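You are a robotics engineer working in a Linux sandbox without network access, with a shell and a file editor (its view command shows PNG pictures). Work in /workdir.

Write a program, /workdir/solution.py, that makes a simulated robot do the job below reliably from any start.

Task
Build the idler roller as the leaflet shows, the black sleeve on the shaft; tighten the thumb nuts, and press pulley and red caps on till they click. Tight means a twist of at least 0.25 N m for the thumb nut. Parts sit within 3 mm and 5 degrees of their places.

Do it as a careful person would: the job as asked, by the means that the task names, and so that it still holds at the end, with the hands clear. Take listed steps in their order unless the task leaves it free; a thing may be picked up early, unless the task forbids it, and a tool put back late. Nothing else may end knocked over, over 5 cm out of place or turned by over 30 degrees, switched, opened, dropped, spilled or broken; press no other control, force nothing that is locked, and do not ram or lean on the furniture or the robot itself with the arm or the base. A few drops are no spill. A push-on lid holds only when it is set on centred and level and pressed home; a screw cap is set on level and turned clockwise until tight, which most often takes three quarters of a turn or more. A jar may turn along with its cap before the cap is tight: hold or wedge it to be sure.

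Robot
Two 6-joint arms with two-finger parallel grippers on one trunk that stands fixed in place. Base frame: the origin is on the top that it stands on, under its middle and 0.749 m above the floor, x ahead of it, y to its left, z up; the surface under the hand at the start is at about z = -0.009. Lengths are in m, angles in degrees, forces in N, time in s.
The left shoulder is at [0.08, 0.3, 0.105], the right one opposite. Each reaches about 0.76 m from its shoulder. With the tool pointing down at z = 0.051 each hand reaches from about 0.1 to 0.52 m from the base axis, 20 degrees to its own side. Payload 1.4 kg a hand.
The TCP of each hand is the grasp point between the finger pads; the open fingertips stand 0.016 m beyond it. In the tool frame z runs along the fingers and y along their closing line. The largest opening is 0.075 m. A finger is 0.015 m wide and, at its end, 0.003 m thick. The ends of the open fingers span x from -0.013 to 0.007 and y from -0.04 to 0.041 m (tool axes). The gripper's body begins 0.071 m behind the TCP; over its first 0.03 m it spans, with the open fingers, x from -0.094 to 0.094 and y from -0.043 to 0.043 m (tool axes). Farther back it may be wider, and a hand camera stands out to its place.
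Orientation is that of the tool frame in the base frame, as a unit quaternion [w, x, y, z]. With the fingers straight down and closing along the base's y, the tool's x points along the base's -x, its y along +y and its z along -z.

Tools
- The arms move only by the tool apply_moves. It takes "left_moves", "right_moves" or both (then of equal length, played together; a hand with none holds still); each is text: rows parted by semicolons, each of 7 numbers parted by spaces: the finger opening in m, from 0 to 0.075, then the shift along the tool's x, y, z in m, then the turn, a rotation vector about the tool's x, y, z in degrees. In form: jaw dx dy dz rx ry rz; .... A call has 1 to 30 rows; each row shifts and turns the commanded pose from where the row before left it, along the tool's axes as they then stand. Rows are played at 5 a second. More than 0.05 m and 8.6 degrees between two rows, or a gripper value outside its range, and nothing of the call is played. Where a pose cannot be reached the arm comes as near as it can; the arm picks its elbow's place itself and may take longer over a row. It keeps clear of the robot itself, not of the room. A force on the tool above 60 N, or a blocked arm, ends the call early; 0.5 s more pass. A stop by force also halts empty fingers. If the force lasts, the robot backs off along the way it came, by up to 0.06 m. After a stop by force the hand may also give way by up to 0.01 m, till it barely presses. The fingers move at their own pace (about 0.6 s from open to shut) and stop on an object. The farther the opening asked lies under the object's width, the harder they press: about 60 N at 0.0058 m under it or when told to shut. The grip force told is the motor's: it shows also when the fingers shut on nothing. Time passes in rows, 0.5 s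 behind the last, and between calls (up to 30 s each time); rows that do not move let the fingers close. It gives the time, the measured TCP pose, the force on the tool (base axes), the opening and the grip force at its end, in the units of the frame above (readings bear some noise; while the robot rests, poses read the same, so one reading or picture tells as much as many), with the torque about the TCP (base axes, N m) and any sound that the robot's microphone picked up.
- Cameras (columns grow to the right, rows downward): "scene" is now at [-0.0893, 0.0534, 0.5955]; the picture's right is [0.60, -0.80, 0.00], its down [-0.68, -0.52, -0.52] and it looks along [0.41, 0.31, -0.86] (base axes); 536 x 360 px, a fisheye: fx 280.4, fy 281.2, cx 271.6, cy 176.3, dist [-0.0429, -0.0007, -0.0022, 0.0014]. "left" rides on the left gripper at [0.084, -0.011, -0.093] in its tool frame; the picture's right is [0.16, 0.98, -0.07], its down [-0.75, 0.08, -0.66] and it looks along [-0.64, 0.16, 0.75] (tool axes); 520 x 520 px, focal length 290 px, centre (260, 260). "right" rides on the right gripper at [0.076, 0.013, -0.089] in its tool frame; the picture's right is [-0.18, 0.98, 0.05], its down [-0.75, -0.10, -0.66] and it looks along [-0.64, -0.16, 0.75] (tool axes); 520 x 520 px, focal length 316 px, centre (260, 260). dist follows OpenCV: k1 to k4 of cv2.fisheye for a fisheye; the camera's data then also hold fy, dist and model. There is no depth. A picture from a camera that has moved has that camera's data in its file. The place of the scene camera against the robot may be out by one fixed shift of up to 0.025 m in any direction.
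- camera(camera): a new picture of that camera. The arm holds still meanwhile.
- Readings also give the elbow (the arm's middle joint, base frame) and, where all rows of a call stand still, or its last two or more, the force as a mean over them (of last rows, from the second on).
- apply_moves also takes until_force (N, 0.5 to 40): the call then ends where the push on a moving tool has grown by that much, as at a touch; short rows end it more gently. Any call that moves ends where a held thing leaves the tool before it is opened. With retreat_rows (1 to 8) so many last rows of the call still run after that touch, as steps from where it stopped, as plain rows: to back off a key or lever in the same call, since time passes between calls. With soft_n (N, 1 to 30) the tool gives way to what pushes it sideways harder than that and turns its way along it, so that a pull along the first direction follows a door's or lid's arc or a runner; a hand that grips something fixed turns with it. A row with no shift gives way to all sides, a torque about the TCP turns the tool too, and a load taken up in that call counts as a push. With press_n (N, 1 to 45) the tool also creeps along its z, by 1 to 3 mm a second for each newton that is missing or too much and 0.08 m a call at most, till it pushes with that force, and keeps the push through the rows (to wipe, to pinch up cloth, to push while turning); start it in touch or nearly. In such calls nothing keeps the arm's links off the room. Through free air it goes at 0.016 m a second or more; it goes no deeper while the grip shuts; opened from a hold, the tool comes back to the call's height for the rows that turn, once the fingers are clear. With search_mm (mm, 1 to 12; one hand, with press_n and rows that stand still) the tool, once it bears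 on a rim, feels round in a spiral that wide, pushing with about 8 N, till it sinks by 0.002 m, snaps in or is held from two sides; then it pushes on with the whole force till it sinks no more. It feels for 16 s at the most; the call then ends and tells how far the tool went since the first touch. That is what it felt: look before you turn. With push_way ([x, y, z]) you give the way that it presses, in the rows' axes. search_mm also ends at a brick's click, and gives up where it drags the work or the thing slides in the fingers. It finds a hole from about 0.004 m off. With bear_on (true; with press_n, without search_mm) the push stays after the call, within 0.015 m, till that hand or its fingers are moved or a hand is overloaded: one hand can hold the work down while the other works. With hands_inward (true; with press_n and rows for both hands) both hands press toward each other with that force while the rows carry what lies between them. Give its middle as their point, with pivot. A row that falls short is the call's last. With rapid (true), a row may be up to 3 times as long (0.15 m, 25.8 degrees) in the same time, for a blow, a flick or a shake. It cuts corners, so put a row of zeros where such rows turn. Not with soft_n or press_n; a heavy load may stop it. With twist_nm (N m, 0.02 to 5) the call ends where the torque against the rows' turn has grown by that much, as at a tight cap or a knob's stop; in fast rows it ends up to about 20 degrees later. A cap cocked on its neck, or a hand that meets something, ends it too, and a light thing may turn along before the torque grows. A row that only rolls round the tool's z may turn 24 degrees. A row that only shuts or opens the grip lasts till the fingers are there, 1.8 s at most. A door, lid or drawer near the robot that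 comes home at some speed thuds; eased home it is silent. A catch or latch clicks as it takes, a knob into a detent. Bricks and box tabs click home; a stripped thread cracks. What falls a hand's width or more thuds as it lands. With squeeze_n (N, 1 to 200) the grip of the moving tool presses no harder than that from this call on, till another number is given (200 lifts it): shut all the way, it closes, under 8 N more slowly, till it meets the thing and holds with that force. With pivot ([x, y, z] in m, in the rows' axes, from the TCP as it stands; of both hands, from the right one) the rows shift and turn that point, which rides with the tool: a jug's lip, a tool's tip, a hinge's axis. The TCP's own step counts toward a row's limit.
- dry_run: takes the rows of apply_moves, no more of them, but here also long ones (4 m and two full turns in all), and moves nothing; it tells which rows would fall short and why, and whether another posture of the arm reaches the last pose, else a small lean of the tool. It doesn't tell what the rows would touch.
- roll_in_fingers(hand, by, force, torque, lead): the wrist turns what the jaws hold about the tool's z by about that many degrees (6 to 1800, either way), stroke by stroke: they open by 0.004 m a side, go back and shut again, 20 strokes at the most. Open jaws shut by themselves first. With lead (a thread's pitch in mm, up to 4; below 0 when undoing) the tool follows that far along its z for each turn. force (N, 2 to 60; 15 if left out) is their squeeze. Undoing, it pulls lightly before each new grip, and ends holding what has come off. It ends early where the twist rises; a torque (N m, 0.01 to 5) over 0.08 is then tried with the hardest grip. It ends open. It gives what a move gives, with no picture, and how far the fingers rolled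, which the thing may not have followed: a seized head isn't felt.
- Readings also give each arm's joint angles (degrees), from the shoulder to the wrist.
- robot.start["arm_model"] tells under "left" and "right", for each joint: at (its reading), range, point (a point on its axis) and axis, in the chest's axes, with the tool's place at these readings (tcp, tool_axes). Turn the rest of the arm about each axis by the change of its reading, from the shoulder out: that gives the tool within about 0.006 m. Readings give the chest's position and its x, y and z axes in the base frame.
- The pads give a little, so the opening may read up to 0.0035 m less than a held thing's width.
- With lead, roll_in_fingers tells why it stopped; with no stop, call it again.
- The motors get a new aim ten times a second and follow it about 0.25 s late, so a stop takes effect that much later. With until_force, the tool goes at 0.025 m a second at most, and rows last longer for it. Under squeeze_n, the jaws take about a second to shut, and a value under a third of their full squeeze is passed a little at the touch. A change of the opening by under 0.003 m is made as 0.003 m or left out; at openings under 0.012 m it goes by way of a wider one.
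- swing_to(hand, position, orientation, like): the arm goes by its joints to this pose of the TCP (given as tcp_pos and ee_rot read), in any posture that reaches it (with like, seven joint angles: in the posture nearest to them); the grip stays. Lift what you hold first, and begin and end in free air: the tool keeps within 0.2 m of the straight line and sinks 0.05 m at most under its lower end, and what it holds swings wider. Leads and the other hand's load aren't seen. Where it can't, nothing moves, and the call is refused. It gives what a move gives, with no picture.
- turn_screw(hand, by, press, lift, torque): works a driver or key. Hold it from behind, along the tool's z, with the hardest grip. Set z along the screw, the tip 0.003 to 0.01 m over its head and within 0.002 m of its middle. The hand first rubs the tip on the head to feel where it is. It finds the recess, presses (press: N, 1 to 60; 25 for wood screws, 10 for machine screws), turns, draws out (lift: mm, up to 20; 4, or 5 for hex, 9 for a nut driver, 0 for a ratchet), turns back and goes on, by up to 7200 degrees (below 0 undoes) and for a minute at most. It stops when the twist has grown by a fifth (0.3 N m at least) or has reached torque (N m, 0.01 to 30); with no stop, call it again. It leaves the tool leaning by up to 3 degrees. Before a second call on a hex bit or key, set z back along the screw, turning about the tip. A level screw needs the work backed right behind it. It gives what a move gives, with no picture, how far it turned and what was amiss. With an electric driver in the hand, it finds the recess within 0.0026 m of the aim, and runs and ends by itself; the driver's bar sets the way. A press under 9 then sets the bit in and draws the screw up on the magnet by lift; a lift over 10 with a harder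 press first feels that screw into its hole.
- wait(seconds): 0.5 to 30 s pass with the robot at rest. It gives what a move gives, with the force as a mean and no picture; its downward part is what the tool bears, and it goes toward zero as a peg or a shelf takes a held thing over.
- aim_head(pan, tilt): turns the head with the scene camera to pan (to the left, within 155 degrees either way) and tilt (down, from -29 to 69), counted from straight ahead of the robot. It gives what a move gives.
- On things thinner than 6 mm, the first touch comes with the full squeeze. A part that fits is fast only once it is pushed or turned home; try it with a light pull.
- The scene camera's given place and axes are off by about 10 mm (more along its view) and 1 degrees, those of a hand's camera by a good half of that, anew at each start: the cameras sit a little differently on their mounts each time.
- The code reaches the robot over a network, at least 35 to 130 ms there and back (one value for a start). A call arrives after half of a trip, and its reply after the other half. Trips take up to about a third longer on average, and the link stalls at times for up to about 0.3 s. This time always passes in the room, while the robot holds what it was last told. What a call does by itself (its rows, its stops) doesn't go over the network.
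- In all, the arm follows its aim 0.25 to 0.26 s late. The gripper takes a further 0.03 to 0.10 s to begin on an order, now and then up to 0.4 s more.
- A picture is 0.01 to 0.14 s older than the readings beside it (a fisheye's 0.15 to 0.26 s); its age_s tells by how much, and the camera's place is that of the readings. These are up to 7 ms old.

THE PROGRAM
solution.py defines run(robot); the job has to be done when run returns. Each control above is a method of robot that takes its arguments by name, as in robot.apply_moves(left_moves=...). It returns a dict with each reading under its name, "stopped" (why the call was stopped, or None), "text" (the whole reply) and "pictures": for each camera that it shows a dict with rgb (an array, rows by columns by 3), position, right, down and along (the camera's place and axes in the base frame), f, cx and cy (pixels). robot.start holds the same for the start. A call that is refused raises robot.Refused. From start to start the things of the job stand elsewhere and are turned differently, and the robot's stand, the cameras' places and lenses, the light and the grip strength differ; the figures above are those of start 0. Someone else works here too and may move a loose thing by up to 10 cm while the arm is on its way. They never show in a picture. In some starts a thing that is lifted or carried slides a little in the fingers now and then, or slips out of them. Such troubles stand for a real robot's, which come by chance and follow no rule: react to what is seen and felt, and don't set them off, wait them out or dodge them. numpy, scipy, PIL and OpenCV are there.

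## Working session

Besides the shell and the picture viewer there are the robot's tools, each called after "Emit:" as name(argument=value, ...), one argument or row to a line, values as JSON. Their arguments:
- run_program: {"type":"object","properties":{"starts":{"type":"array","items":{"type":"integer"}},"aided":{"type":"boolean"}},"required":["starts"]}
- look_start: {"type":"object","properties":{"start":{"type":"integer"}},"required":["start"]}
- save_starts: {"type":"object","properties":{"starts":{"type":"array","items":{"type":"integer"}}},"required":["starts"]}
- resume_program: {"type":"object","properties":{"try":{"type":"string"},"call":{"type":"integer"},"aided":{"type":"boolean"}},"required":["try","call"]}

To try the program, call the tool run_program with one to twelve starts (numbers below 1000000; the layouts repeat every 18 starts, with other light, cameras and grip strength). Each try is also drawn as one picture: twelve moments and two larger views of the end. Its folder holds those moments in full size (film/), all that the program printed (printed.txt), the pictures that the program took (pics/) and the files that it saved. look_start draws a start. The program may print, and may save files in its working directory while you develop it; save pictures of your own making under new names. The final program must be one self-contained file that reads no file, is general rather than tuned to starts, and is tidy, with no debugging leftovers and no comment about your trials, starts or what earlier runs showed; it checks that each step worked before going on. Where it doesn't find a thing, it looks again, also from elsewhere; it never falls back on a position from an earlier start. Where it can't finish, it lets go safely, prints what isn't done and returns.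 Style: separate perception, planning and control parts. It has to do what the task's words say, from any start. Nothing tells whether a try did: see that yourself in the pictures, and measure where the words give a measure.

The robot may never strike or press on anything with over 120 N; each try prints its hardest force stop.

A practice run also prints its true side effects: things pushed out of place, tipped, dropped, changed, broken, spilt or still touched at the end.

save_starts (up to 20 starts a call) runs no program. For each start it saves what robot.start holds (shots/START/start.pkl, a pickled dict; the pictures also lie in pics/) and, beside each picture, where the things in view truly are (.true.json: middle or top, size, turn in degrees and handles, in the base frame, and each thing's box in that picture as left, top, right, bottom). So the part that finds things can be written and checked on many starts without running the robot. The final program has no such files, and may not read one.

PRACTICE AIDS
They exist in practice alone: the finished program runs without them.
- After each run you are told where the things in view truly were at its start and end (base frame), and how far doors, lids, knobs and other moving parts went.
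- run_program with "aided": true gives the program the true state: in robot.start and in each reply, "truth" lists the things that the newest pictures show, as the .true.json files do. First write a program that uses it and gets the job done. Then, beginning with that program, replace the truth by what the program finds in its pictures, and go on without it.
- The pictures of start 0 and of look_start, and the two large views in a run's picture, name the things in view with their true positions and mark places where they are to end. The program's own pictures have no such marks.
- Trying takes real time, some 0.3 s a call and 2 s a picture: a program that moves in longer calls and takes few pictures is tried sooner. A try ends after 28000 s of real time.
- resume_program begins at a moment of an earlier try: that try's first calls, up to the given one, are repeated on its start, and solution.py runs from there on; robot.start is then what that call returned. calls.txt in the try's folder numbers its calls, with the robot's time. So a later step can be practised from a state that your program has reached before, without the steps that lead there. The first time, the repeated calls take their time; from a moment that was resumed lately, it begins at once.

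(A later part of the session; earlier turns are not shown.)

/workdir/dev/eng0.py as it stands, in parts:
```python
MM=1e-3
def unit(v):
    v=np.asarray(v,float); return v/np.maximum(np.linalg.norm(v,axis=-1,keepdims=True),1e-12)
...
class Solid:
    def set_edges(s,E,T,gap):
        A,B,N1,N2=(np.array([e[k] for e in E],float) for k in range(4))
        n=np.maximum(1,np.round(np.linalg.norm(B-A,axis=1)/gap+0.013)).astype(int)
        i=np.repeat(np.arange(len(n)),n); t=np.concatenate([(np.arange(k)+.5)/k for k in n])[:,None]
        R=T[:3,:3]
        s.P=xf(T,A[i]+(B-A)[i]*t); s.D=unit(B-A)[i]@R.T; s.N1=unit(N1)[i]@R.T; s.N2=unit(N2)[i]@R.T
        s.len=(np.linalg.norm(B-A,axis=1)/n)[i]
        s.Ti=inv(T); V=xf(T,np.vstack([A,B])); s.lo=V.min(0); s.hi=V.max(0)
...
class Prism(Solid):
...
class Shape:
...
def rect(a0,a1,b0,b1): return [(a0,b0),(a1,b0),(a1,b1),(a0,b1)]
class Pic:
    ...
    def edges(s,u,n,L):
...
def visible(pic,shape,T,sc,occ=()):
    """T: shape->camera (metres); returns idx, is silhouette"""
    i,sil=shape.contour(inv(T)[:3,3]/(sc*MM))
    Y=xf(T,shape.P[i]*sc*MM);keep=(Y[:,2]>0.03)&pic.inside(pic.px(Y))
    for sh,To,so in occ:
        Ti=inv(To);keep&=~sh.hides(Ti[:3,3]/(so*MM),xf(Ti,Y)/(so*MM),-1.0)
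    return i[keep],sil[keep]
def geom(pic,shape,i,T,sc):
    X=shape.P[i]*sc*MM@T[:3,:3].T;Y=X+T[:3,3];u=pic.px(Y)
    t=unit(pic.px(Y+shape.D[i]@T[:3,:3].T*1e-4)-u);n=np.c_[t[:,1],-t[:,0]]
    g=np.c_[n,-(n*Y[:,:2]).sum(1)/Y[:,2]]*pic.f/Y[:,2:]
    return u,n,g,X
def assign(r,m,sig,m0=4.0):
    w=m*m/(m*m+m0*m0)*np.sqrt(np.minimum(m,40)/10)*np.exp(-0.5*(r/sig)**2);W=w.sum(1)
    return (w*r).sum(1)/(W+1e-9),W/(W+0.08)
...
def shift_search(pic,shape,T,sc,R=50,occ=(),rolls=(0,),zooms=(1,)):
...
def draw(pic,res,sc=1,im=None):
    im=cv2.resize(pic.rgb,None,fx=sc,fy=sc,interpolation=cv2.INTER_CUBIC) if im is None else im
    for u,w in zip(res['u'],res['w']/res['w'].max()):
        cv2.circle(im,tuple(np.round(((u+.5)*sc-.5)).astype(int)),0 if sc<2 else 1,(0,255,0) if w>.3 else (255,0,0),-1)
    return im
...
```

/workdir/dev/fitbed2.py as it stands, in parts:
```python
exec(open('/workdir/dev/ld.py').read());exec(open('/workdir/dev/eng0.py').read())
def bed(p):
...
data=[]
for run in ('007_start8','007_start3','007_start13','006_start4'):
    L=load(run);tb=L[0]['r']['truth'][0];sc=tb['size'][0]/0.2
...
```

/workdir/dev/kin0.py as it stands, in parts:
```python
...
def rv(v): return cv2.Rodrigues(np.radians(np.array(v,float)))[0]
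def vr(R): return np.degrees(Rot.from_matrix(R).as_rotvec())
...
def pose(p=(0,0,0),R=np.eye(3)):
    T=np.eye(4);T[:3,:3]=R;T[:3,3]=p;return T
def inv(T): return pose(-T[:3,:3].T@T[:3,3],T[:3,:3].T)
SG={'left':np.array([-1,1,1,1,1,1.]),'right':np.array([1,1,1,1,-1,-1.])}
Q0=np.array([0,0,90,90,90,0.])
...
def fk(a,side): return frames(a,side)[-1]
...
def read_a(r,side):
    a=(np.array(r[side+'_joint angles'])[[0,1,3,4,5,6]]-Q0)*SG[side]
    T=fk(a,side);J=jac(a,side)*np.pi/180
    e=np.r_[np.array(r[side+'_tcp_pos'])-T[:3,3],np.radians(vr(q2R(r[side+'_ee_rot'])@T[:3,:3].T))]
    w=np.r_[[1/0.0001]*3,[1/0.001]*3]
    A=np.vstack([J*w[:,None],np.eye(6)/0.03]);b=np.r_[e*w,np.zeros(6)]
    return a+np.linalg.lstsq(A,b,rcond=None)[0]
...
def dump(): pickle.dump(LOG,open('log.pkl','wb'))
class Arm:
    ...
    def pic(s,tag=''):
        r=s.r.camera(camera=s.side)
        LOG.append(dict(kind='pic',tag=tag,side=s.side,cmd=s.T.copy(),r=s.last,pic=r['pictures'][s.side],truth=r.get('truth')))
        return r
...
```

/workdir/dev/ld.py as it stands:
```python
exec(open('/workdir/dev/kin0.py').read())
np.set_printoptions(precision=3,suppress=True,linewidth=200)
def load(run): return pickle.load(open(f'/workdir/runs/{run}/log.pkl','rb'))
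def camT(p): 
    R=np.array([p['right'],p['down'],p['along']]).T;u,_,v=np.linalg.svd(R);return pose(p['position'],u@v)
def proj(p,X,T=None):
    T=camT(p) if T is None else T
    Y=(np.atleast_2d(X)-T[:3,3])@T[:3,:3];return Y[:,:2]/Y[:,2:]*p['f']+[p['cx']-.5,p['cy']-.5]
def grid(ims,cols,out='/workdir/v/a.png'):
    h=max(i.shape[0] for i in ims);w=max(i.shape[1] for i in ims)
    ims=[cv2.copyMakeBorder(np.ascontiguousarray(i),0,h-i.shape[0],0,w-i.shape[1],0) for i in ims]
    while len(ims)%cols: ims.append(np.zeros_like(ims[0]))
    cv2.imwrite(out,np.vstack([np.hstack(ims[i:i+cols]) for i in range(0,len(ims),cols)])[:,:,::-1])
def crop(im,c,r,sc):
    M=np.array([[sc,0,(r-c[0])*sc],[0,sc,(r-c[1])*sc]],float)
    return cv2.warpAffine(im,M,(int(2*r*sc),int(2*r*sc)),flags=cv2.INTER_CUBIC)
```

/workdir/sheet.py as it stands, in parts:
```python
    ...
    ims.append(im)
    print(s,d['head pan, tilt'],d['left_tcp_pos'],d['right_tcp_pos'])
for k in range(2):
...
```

View /workdir/v/a.png

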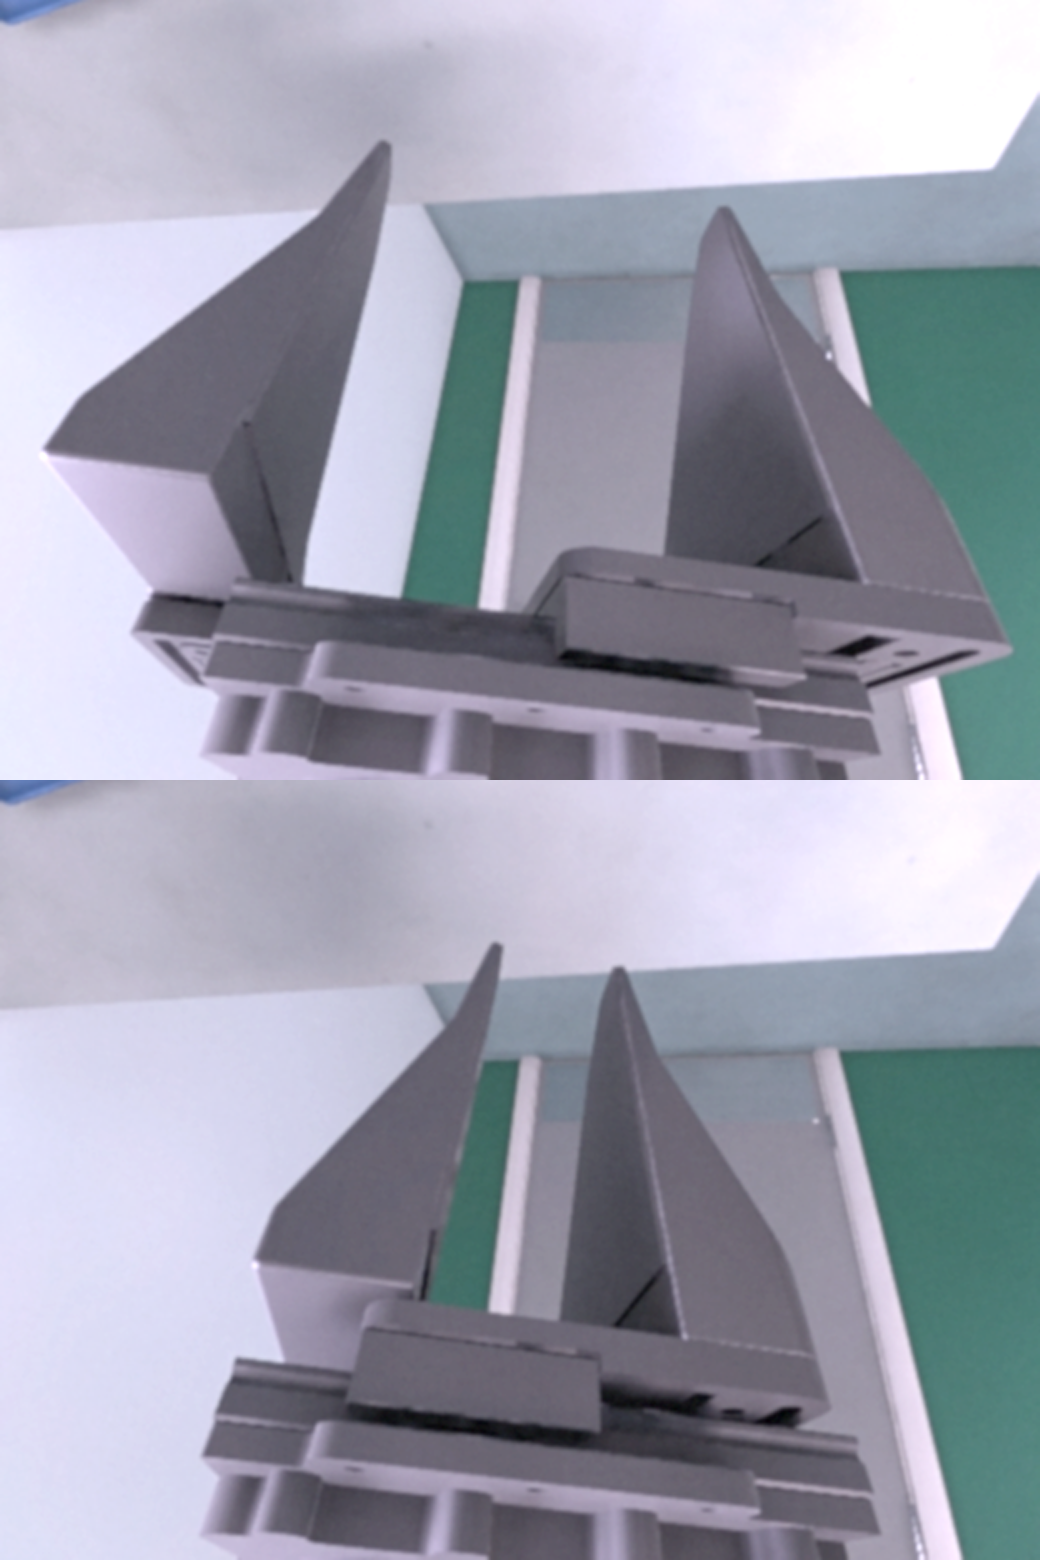

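View /workdir/v/b.png

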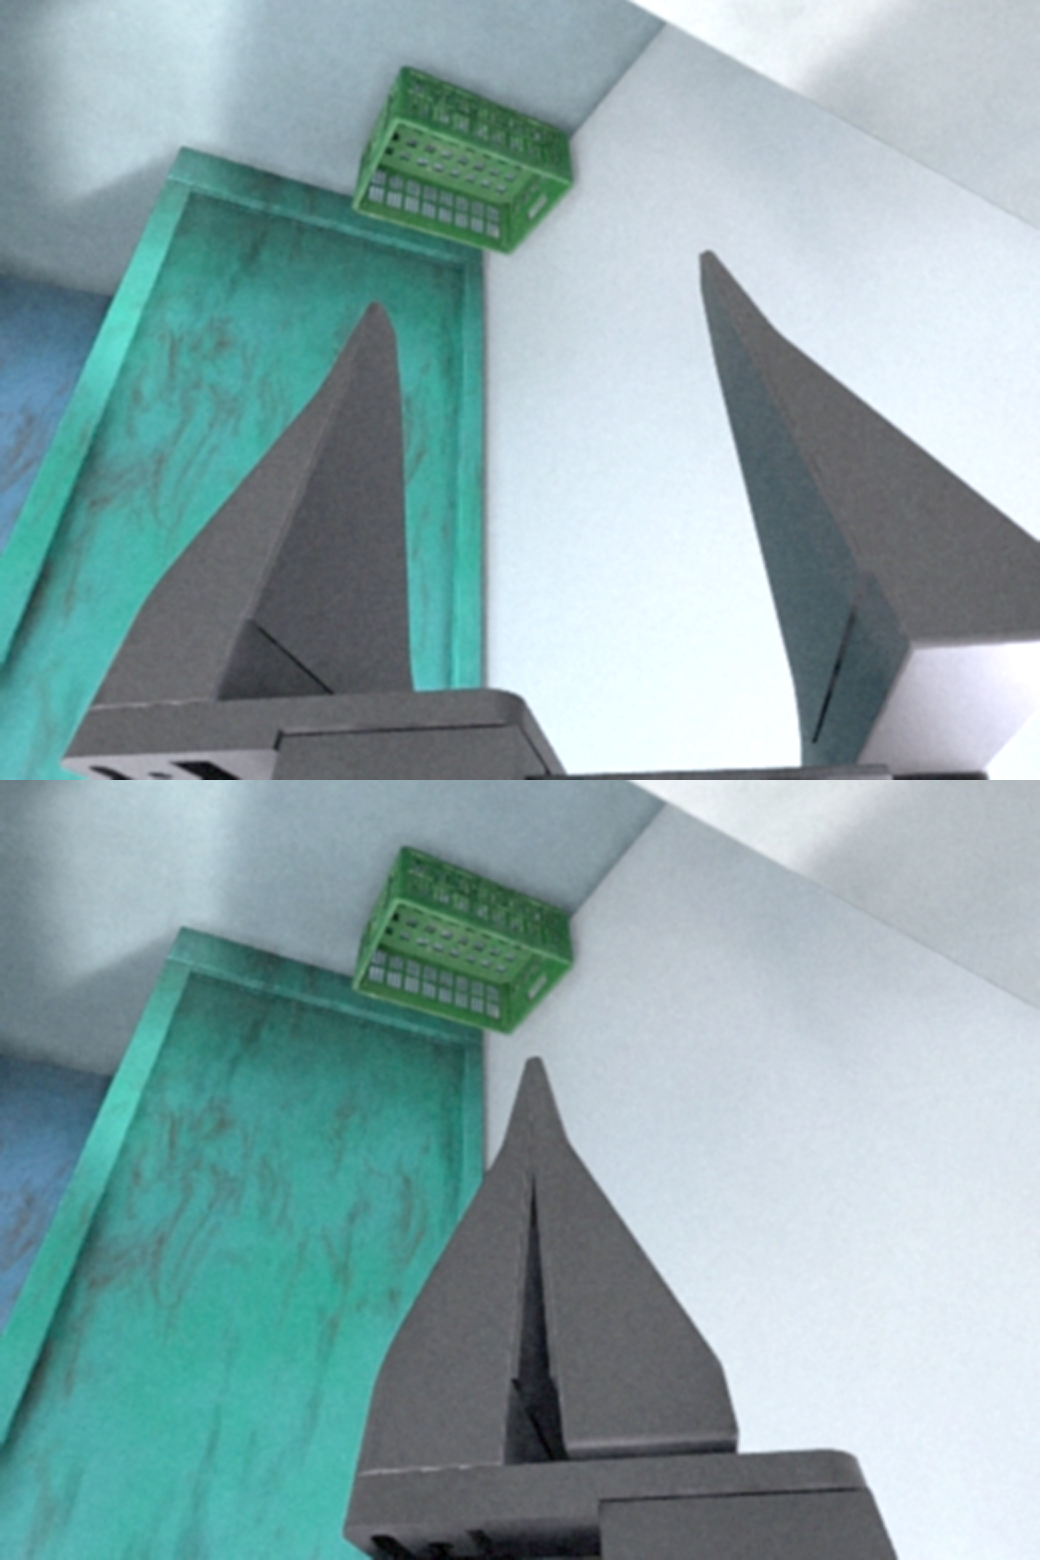

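```bash
cd /workdir; python3 - <<'E'
exec(open('/workdir/dev/ld.py').read())
from scipy.optimize import least_squares
L=load('006_start4')
P=[e for e in L if e['kind']=='pic' and e['tag']=='fingers']
obs=[(4,-1,dict(tip=(384,143),far=(391,172),knee=(319,213),sh=(78,398),Ao=(43,453),Ai=(208,474),notch=(246,423))),
(4,1,dict(tip=(724,208),far=(700,245),knee=(778,297),sh=(943,502),Bo=(987,600),Bi=(862,581),pl=(1012,650),blk=(563,577),blk2=(793,606),blk3=(805,678))),
(1,-1,dict(tip=(496,165),knee=(453,240),sh=(277,425),Ao=(254,484),Ai=(412,503),notch=(432,450))),
(1,1,dict(tip=(618,187),far=(603,217),knee=(655,272),sh=(783,470),Bo=(815,573),Bi=(685,558),pl=(829,628),blk=(363,548),blk2=(600,577),blk3=(601,648))),
(9,-1,dict(tip=(375,303),far=(397,338),knee=(325,385),sh=(147,597),Bo=(90,707),Bi=(218,700),pl=(62,760),blk=(513,723),blk2=(280,735))),
(9,1,dict(tip=(708,252),far=(701,285),knee=(777,331),Ai=(912,648),notch=(868,572))),
(8,-1,dict(tip=(531,278),knee=(500,372),sh=(382,582),Bo=(358,693),Bi=(505,685),pl=(345,752),blk=(865,707),blk2=(600,720))),
(8,1,dict(tip=(538,278),knee=(570,362),sh=(722,583),Ao=(737,652),Ai=(567,660)))]
names=sorted({k for o in obs for k in o[2]})
def res(x):
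    out=[]
    for i,sg,d in obs:
        e=P[i];s=e['side'];M=inv(fk(read_a(e['r'],s),s))@camT(e['pic']);c=x[:6] if s=='left' else x[6:12]
        M=pose(M[:3,3]+c[:3]*1e-3,rv(c[3:])@M[:3,:3]);w=e['r'][s+'_gripper_width']*500
        for k,uv in d.items():
            X=x[12+3*names.index(k):][:3];out+=list(proj(e['pic'],np.array([X[0],sg*(X[1]+w),X[2]])*1e-3,M)[0]-[uv[0]/2-.25,uv[1]/2+129.75])
    return np.r_[out,x[:12]/np.tile([5,5,5,.5,.5,.5],2)]
r=least_squares(res,np.r_[np.zeros(12),np.tile([10,5,-30],len(names))])
print(r.x[:12],np.abs(r.fun).max(),r.fun.std())
for i,k in enumerate(names): print(k,r.x[12+3*i:][:3].round(1))
L=load('007_start8')
print(max(np.linalg.norm(fk((np.array(e['r']['left_joint angles'])[[0,1,3,4,5,6]]-Q0)*SG['left'],'left')[:3,3]-e['r']['left_tcp_pos']) for e in L if e['kind']=='move'))
E
```

```text
[-3.567 -2.997  0.211 -0.599  0.326 -0.381  3.569  2.267 -0.212  0.739 -0.329 -0.168] 8.80073386759534 1.9926487650105713
Ai [  5.3   4.3 -63.3]
Ao [  2.9  23.9 -62.3]
Bi [  4.2   4.1 -65.4]
Bo [  4.1  22.3 -65.5]
blk [  2.9 -35.  -68.3]
blk2 [  5.4  -7.2 -69.4]
blk3 [  2.   -6.  -75.8]
far [-2.2 -1.9  7.2]
knee [  4.4   6.3 -14.6]
notch [  2.8   3.6 -54.7]
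pl [  3.8  22.5 -71.1]
sh [  0.7  24.7 -52. ]
tip [5.6 0.4 9.4]
0.0006414612233950326
```

```bash
cd /workdir; cat >> dev/eng0.py <<'E'
class Loft(Solid):
    """four rails (inner-near, outer-near, outer-far, inner-far), tip first"""
    def __init__(s,rails,gap=2.0):
        V=np.array(rails,float);c=V.mean(0);E=[];m=V.shape[1]
        def nrm(a,k):
            b=(a+1)%4;n=unit(np.cross(V[b,k+1]-V[a,k],V[a,k+1]-V[b,k]));return n*np.sign(n@(V[a,k]+V[b,k]+V[a,k+1]+V[b,k+1]-2*c[k]-2*c[k+1]))
        for a in range(4):
            for k in range(m-1): E.append((V[a,k],V[a,k+1],nrm(a,k),nrm((a-1)%4,k)))
            E.append((V[a,0],V[(a+1)%4,0],nrm(a,0),[0,0,1]));E.append((V[a,-1],V[(a+1)%4,-1],nrm(a,m-2),[0,0,-1]))
        s.set_edges(E,np.eye(4),gap);s.V=V[:,::-1]
    def dist(s,P):
        f=lambda a,k:np.interp(P[...,2],s.V[a,:,2],s.V[a,:,k]);y0,y1=f(0,1),f(1,1)
        return np.maximum.reduce([P[...,0]-np.minimum(f(0,0),f(1,0)),(f(3,0)-P[...,0])*.7,P[...,1]-np.maximum(y0,y1),np.minimum(y0,y1)-P[...,1],P[...,2]-s.hi[2],s.lo[2]-P[...,2]])
E
cat > dev/fitfing.py <<'E'
exec(open('/workdir/dev/ld.py').read());exec(open('/workdir/dev/eng0.py').read())
import glob,functools
def hand(p,w,mir):
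    S=[]
    for sg in (-1,1):
        zb=p['zA'] if sg<0 else p['zB']
        zs=[p['z0'],p['z1'],p['z2'],zb];zf=[p['zf0'],-9,-35,zb]
        yi=[p['yi0'],p['yi1'],p['yi2'],p['yi3']];yo=[p['yo0'],p['yo1'],p['yo2'],p['yo3']]
        xn=[p['xn0'],p['xn1'],p['xn2'],p['xn3']];xo=[p['xn0'],p['xo1'],p['xo2'],p['xo3']];xf=[p['xf0'],p['xf1'],p['xf2'],p['xf3']]
        yf=[p['yi0'],p['yf1'],p['yf2'],p['yf3']]
        Y=lambda y:sg*mir*(np.array(y)+w/2)
        S.append(Loft([np.c_[xn,Y(yi),zs],np.c_[xo,Y(yo),zs],np.c_[xf,Y(yf)+sg*mir*np.array([1.2,4,10,15]),zf],np.c_[xf,Y(yf),zf]]))
    S.append(Prism(rect(-30,p['xp'],mir*(p['yp0']+w/2),mir*(p['yp1']+w/2)),p['zp'],p['zB']))
    return Shape(*S)
par=dict(z0=15.5,z1=-8.6,z2=-46,zA=-57,zB=-59.5,zf0=14,yi0=-.3,yi1=1,yi2=3.5,yi3=4.2,yo0=1.5,yo1=6.3,yo2=24,yo3=23.5,xn0=7,xn1=6.5,xn2=6,xn3=6,xo1=6,xo2=4,xo3=5,xf0=-1,xf1=-20,xf2=-44,xf3=-64,yf1=1,yf2=2.7,yf3=4.2,xp=5.5,yp0=-35,yp1=23,zp=-65)
cams=[]
def add(side,items):
    Ms=[inv(fk(read_a(r,side),side))@camT(p) for r,p in items]
    M=pose(np.mean([m[:3,3] for m in Ms],0),Ms[0][:3,:3])
    cams.append(dict(side=side,M=M,T=inv(M),pics=[(Pic(p),round(r[side+'_gripper_width']*200)*5.0) for r,p in items],mir=1 if side=='left' else -1))
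for st in (8,3,13,4):
    L=load(f'006_start{st}')
    for side in ('left','right'): add(side,[(e['r'],e['pic']) for e in L if e['kind']=='pic' and e['tag']=='fingers' and e['side']==side][::-1])
for f in sorted(glob.glob('/workdir/shots/*/start.pkl')):
    r=pickle.load(open(f,'rb'))
    for side in ('left','right'): add(side,[(r,r['pictures'][side])])
def step(par,sig,free):
    H=np.eye(len(free))*3;b=np.zeros(len(free));cache={}
    for c in cams:
        for it in range(3):
            Js=[];Jp=[];R=[];W=[];c['res']=[]
            for pic,w in c['pics']:
                key=(w,c['mir'])
                if key not in cache:
                    sh=hand(par,*key);cache[key]=(sh,[(hand({**par,k:par[k]+1e-5},*key).P-sh.P)/1e-5 for k in free])
                sh,dP=cache[key];T=c['T']
                i,sil=visible(pic,sh,T,1);u,n,g,X=geom(pic,sh,i,T,1);off,m=pic.edges(u,n,np.ceil(2.5*sig+1));r,wt=assign(off,m,sig)
                c['res'].append(dict(u=u,w=wt.copy()));wt*=np.where(sil,1,.3)*(1 if len(c['pics'])>1 else .3)
                Jp.append(np.c_[g,np.cross(X,g)]);R.append(r);W.append(wt);Js.append(np.array([((d[i]*MM@T[:3,:3].T)*g).sum(1) for d in dP]).T.reshape(len(i),-1))
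            J=np.vstack(Jp);Js=np.vstack(Js);r=np.concatenate(R);w=np.concatenate(W)[:,None]
            Wp=np.diag(np.repeat([1/.005**2,1/.01**2],3))*sig**2*3;T0=inv(c['M']);e=np.r_[T0[:3,3]-T[:3,3],np.radians(vr(T0[:3,:3]@T[:3,:3].T))]
            A=J.T@(J*w)+Wp;d=np.linalg.solve(A,J.T@(w[:,0]*r)+Wp@e);c['T']=pose(T[:3,3]+d[:3],rv(np.degrees(d[3:]))@T[:3,:3])
        c['q']=np.mean(np.concatenate([x['w'] for x in c['res']]));c['rms']=np.sqrt((w[:,0]*r*r).sum()/w.sum())
        if free and c['q']>.5:
            K=np.linalg.solve(A,J.T@(Js*w));H+=Js.T@((Js-J@K)*w);b+=Js.T@(w[:,0]*(r-J@d))
    return {**par,**{k:par[k]+x for k,x in zip(free,np.linalg.solve(H,b))}} if free else par
for sig in (16,16,12,8,6,4): step(par,sig,[])
for sig in (4,3,3,2,2,1.5): par=step(par,sig,list(par))
for c in cams: c['T']=inv(c['M'])
for sig in (16,16,12,8,6,4,3,2): step(par,sig,[])
for sig in (1.5,1.5,1,1,1,1,1,1): par=step(par,sig,list(par))
print({k:round(float(v),2) for k,v in par.items()})
E=np.array([np.r_[(inv(c['T'])[:3,3]-c['M'][:3,3])*1e3,vr(c['T'][:3,:3].T@c['M'][:3,:3].T),c['q'],c['rms']] for c in cams])
print(E[:8].round(2));print(E[8:,6].round(2));g=E[:,6]>.6;print(E[g].mean(0),E[g].std(0))
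grid([draw(c['pics'][k][0],c['res'][k],1.5)[200:] for c,k in ((cams[6],0),(cams[7],3),(cams[0],1),(cams[3],4))],2)
E
time python3 dev/fitfing.py
```

```text
{'z0': 14.57, 'z1': -12.62, 'z2': -50.84, 'zA': -62.54, 'zB': -63.36, 'zf0': 14.55, 'yi0': -0.26, 'yi1': 0.53, 'yi2': 2.38, 'yi3': 4.07, 'yo0': 2.37, 'yo1': 7.08, 'yo2': 23.78, 'yo3': 24.11, 'xn0': 9.91, 'xn1': 11.96, 'xn2': 13.1, 'xn3': 11.14, 'xo1': 10.31, 'xo2': 9.43, 'xo3': 8.48, 'xf0': -2.09, 'xf1': -23.26, 'xf2': -48.1, 'xf3': -64.39, 'yf1': 0.39, 'yf2': 3.3, 'yf3': 7.98, 'xp': 9.4, 'yp0': -35.12, 'yp1': 23.34, 'zp': -69.44}
[[ -8.74   1.05   3.79   0.07  -0.36   0.7    0.75   0.65]
 [  5.38   2.57  -4.37  -0.01   0.25  -0.13   0.71   0.68]
 [  1.63   0.91   7.06   0.45   0.21   0.45   0.8    0.66]
 [  4.56  -0.13   6.07  -0.29   0.28  -0.49   0.84   0.67]
 [  4.86  -0.67 -11.41   1.36   1.74   0.37   0.73   0.7 ]
 [ -9.74  -3.     1.19   0.04  -0.42  -0.32   0.56   0.88]
 [  4.38  -2.33   2.2    0.15  -0.61  -0.04   0.7    0.81]
 [  9.04   2.45   0.77   0.01   0.04   0.12   0.79   0.64]]
[0.69 0.74 0.76 0.88 0.71 0.79 0.67 0.55 0.39 0.71 0.7  0.5  0.75 0.49 0.75 0.74 0.81 0.72 0.81 0.6  0.66 0.73 0.79 0.73 0.64 0.48 0.7  0.75 0.69 0.61 0.71 0.77 0.59 0.89 0.74 0.6  0.65 0.75 0.71
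 0.71 0.66 0.78 0.7  0.62 0.55 0.66 0.57 0.78 0.72 0.67 0.63 0.77 0.76 0.7  0.79 0.73]
[ 2.744  0.746 -0.231  0.044 -0.05  -0.006  0.729  0.534] [4.925 2.813 4.822 0.367 0.437 0.284 0.061 0.108]
real	1m10.426s
user	1m14.931s
sys	0m0.632s
```

View /workdir/v/a.png

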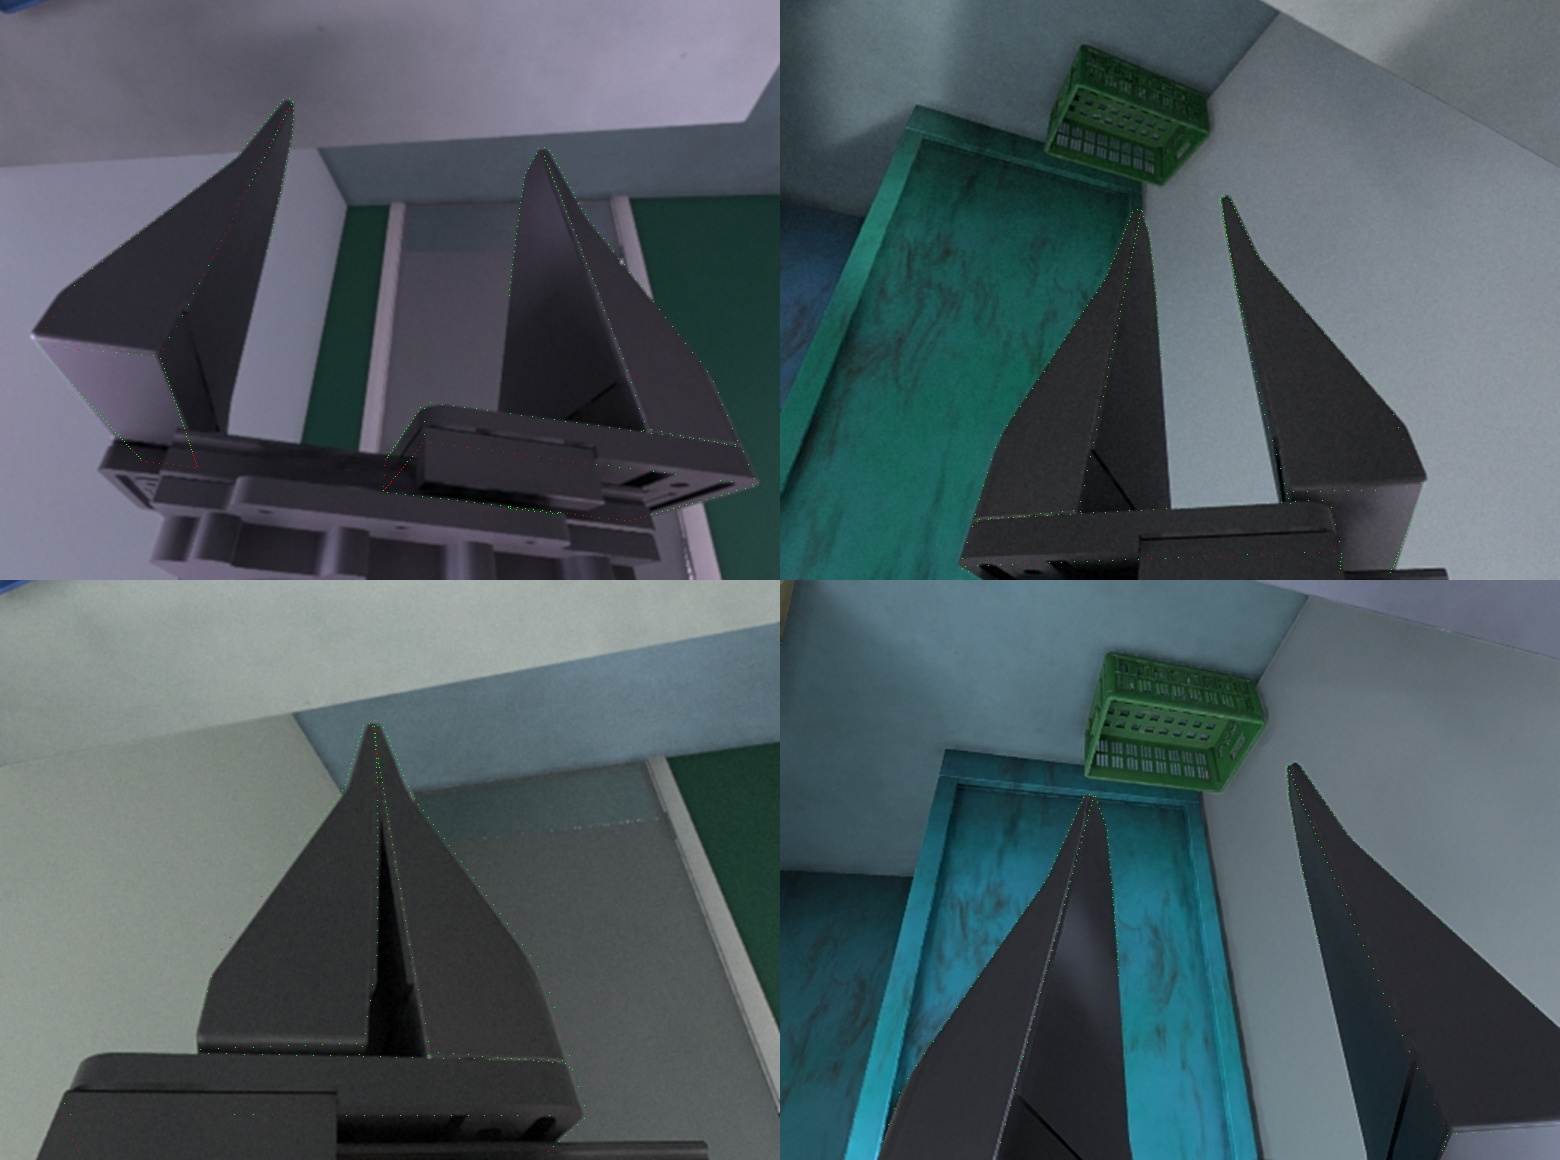

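```bash
cd /workdir; python3 - <<'E'
s=open('dev/fitfing.py').read()
a=s.index('def hand');b=s.index('cams=[]')
s=s[:a]+'''def hand(P,w,mir):
    S=[];w=w*(1+P['k']/100)
    for sg,t in ((-1,'A'),(1,'B')):
        p={k[1:]:v for k,v in P.items() if k[0]==t};zb=p['zb']
        zs=[p['z0'],p['z1'],p['z2'],zb];zf=[p['zf0'],-9,-35,zb]
        yi=[p['yi0'],p['yi1'],p['yi2'],p['yi3']];yo=[p['yo0'],p['yo1'],p['yo2'],p['yo3']]
        xn=[p['xn0'],p['xn1'],p['xn2'],p['xn3']];xo=[p['xn0'],p['xo1'],p['xo2'],p['xo3']];xf=[p['xf0'],p['xf1'],p['xf2'],p['xf3']]
        yf=[p['yi0'],p['yf1'],p['yf2'],p['yf3']]
        Y=lambda y:sg*mir*(np.array(y)+w/2)
        S.append(Loft([np.c_[xn,Y(yi),zs],np.c_[xo,Y(yo),zs],np.c_[xf,Y(yf)+sg*mir*np.array([1.2,4,10,15]),zf],np.c_[xf,Y(yf),zf]]))
    S.append(Prism(rect(-30,P['xp'],mir*(P['yp0']+w/2),mir*(P['yp1']+w/2)),P['zp'],P['Bzb']))
    S.append(Prism(rect(-60,-22,-46,46),-100,-66))
    S.append(Prism(rect(-30,P['xp']-3,mir*(-34+w/2),mir*(-5+w/2)),-78,P['zp']))
    sh=Shape(*S);bad=(sh.sid>2)|((sh.sid==2)&(sh.P[:,0]<-10));sh.N2[bad]=sh.N1[bad];sh.sharp[bad]=False
    return sh
p0={'z0': 14.57, 'z1': -12.62, 'z2': -50.84, 'zb': -63, 'zf0': 14.55, 'yi0': -0.26, 'yi1': 0.53, 'yi2': 2.38, 'yi3': 4.07, 'yo0': 2.37, 'yo1': 7.08, 'yo2': 23.78, 'yo3': 24.11, 'xn0': 9.91, 'xn1': 11.96, 'xn2': 12.1, 'xn3': 11.14, 'xo1': 10.31, 'xo2': 9.43, 'xo3': 8.48, 'xf0': -2.09, 'xf1': -23.26, 'xf2': -48.1, 'xf3': -70.39, 'yf1': 0.39, 'yf2': 3.3, 'yf3': 5.98}
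par={t+k:v-2.7*(k[0]=='x') for t in 'AB' for k,v in p0.items()};par.update({'xp': 6.7, 'yp0': -35.12, 'yp1': 23.34, 'zp': -69.44,'k':0})
'''+s[b:]
a=s.index('for sig in (16,16,12,8,6,4): step');b=s.index("print({k:round")
s=s[:a]+'''def init():
    for c in cams:
        pic,w=c['pics'][0];c['T']=shift_search(pic,hand(par,w,c['mir']),inv(c['M']),1,R=45,zooms=(.92,.96,1,1.04,1.08))
    for sig in (8,6,4,3): step(par,sig,[])
init()
for sig in (3,2,2,1.5,1.5): par=step(par,sig,list(par))
init()
for sig in (1.5,1.5,1,1,1,1,1,1,.8,.8,.8,.8): par=step(par,sig,list(par))
pickle.dump((par,[(c['M'],c['T']) for c in cams]),open('/workdir/dev/fing.pkl','wb'))
'''+s[b:]
s=s.replace("H=np.eye(len(free))*3","H=np.eye(len(free))*1")
s=s.replace("print(E[:8].round(2))","print(E[0::2].mean(0),E[1::2].mean(0));print(E[:8].round(2))")
open('dev/fitfing2.py','w').write(s)
E
time python3 dev/fitfing2.py
```

```text
{'Az0': 4.48, 'Az1': -19.6, 'Az2': -57.2, 'Azb': -64.31, 'Azf0': 4.44, 'Ayi0': 0.68, 'Ayi1': 1.43, 'Ayi2': 3.39, 'Ayi3': 5.39, 'Ayo0': 3.07, 'Ayo1': 7.56, 'Ayo2': 23.45, 'Ayo3': 23.13, 'Axn0': 14.41, 'Axn1': 16.4, 'Axn2': 18.6, 'Axn3': 13.94, 'Axo1': 14.27, 'Axo2': 14.16, 'Axo3': 14.65, 'Axf0': 4.19, 'Axf1': -7.77, 'Axf2': -48.85, 'Axf3': -92.84, 'Ayf1': 0.75, 'Ayf2': 4.93, 'Ayf3': 6.58, 'Bz0': 4.07, 'Bz1': -19.82, 'Bz2': -52.66, 'Bzb': -65.59, 'Bzf0': 4.47, 'Byi0': -0.93, 'Byi1': 0.28, 'Byi2': 1.94, 'Byi3': 3.16, 'Byo0': 1.2, 'Byo1': 5.16, 'Byo2': 19.79, 'Byo3': 20.73, 'Bxn0': 14.86, 'Bxn1': 15.33, 'Bxn2': 16.03, 'Bxn3': 14.66, 'Bxo1': 15.29, 'Bxo2': 14.34, 'Bxo3': 13.47, 'Bxf0': 4.86, 'Bxf1': -8.2, 'Bxf2': -31.61, 'Bxf3': -70.75, 'Byf1': -0.58, 'Byf2': 1.05, 'Byf3': 5.71, 'xp': 14.13, 'yp0': -32.39, 'yp1': 20.09, 'zp': -71.04, 'k': -10.74}
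[-1.093  0.481  0.069 -0.    -0.012 -0.127  0.747  0.412] [-0.714  0.595  1.637  0.093  0.005 -0.     0.75   0.39 ]
[[-10.59   1.1    4.35  -0.13  -0.28   0.41   0.74   0.48]
 [  1.8    2.21  -3.31   0.11   0.36   0.04   0.73   0.51]
 [ -0.95   1.19   6.66   0.25   0.26   0.06   0.78   0.45]
 [  1.07   0.51   5.79  -0.08   0.41  -0.13   0.83   0.5 ]
 [  3.06  -1.13  -8.36   0.92   0.37  -0.22   0.78   0.47]
 [-10.57  -2.52  -1.57   0.16  -0.3   -0.1    0.69   0.49]
 [  0.37  -1.87   1.84   0.14   0.35  -0.22   0.74   0.52]
 [  4.78   2.52   5.63   0.17  -0.8    0.77   0.64   0.83]]
[0.78 0.81 0.78 0.89 0.8  0.84 0.78 0.81 0.81 0.8  0.79 0.69 0.82 0.82 0.82 0.79 0.85 0.73 0.83 0.7  0.61 0.77 0.8  0.8  0.67 0.73 0.74 0.77 0.79 0.58 0.8  0.82 0.79 0.87 0.55 0.75 0.69 0.78 0.79
 0.79 0.73 0.61 0.61 0.58 0.63 0.72 0.48 0.84 0.79 0.51 0.74 0.83 0.76 0.71 0.82 0.78]
[-0.753  0.42   0.545  0.045  0.002 -0.054  0.766  0.382] [4.708 2.469 4.659 0.384 0.365 0.274 0.064 0.128]
real	1m39.891s
user	1m59.039s
sys	0m0.852s
```

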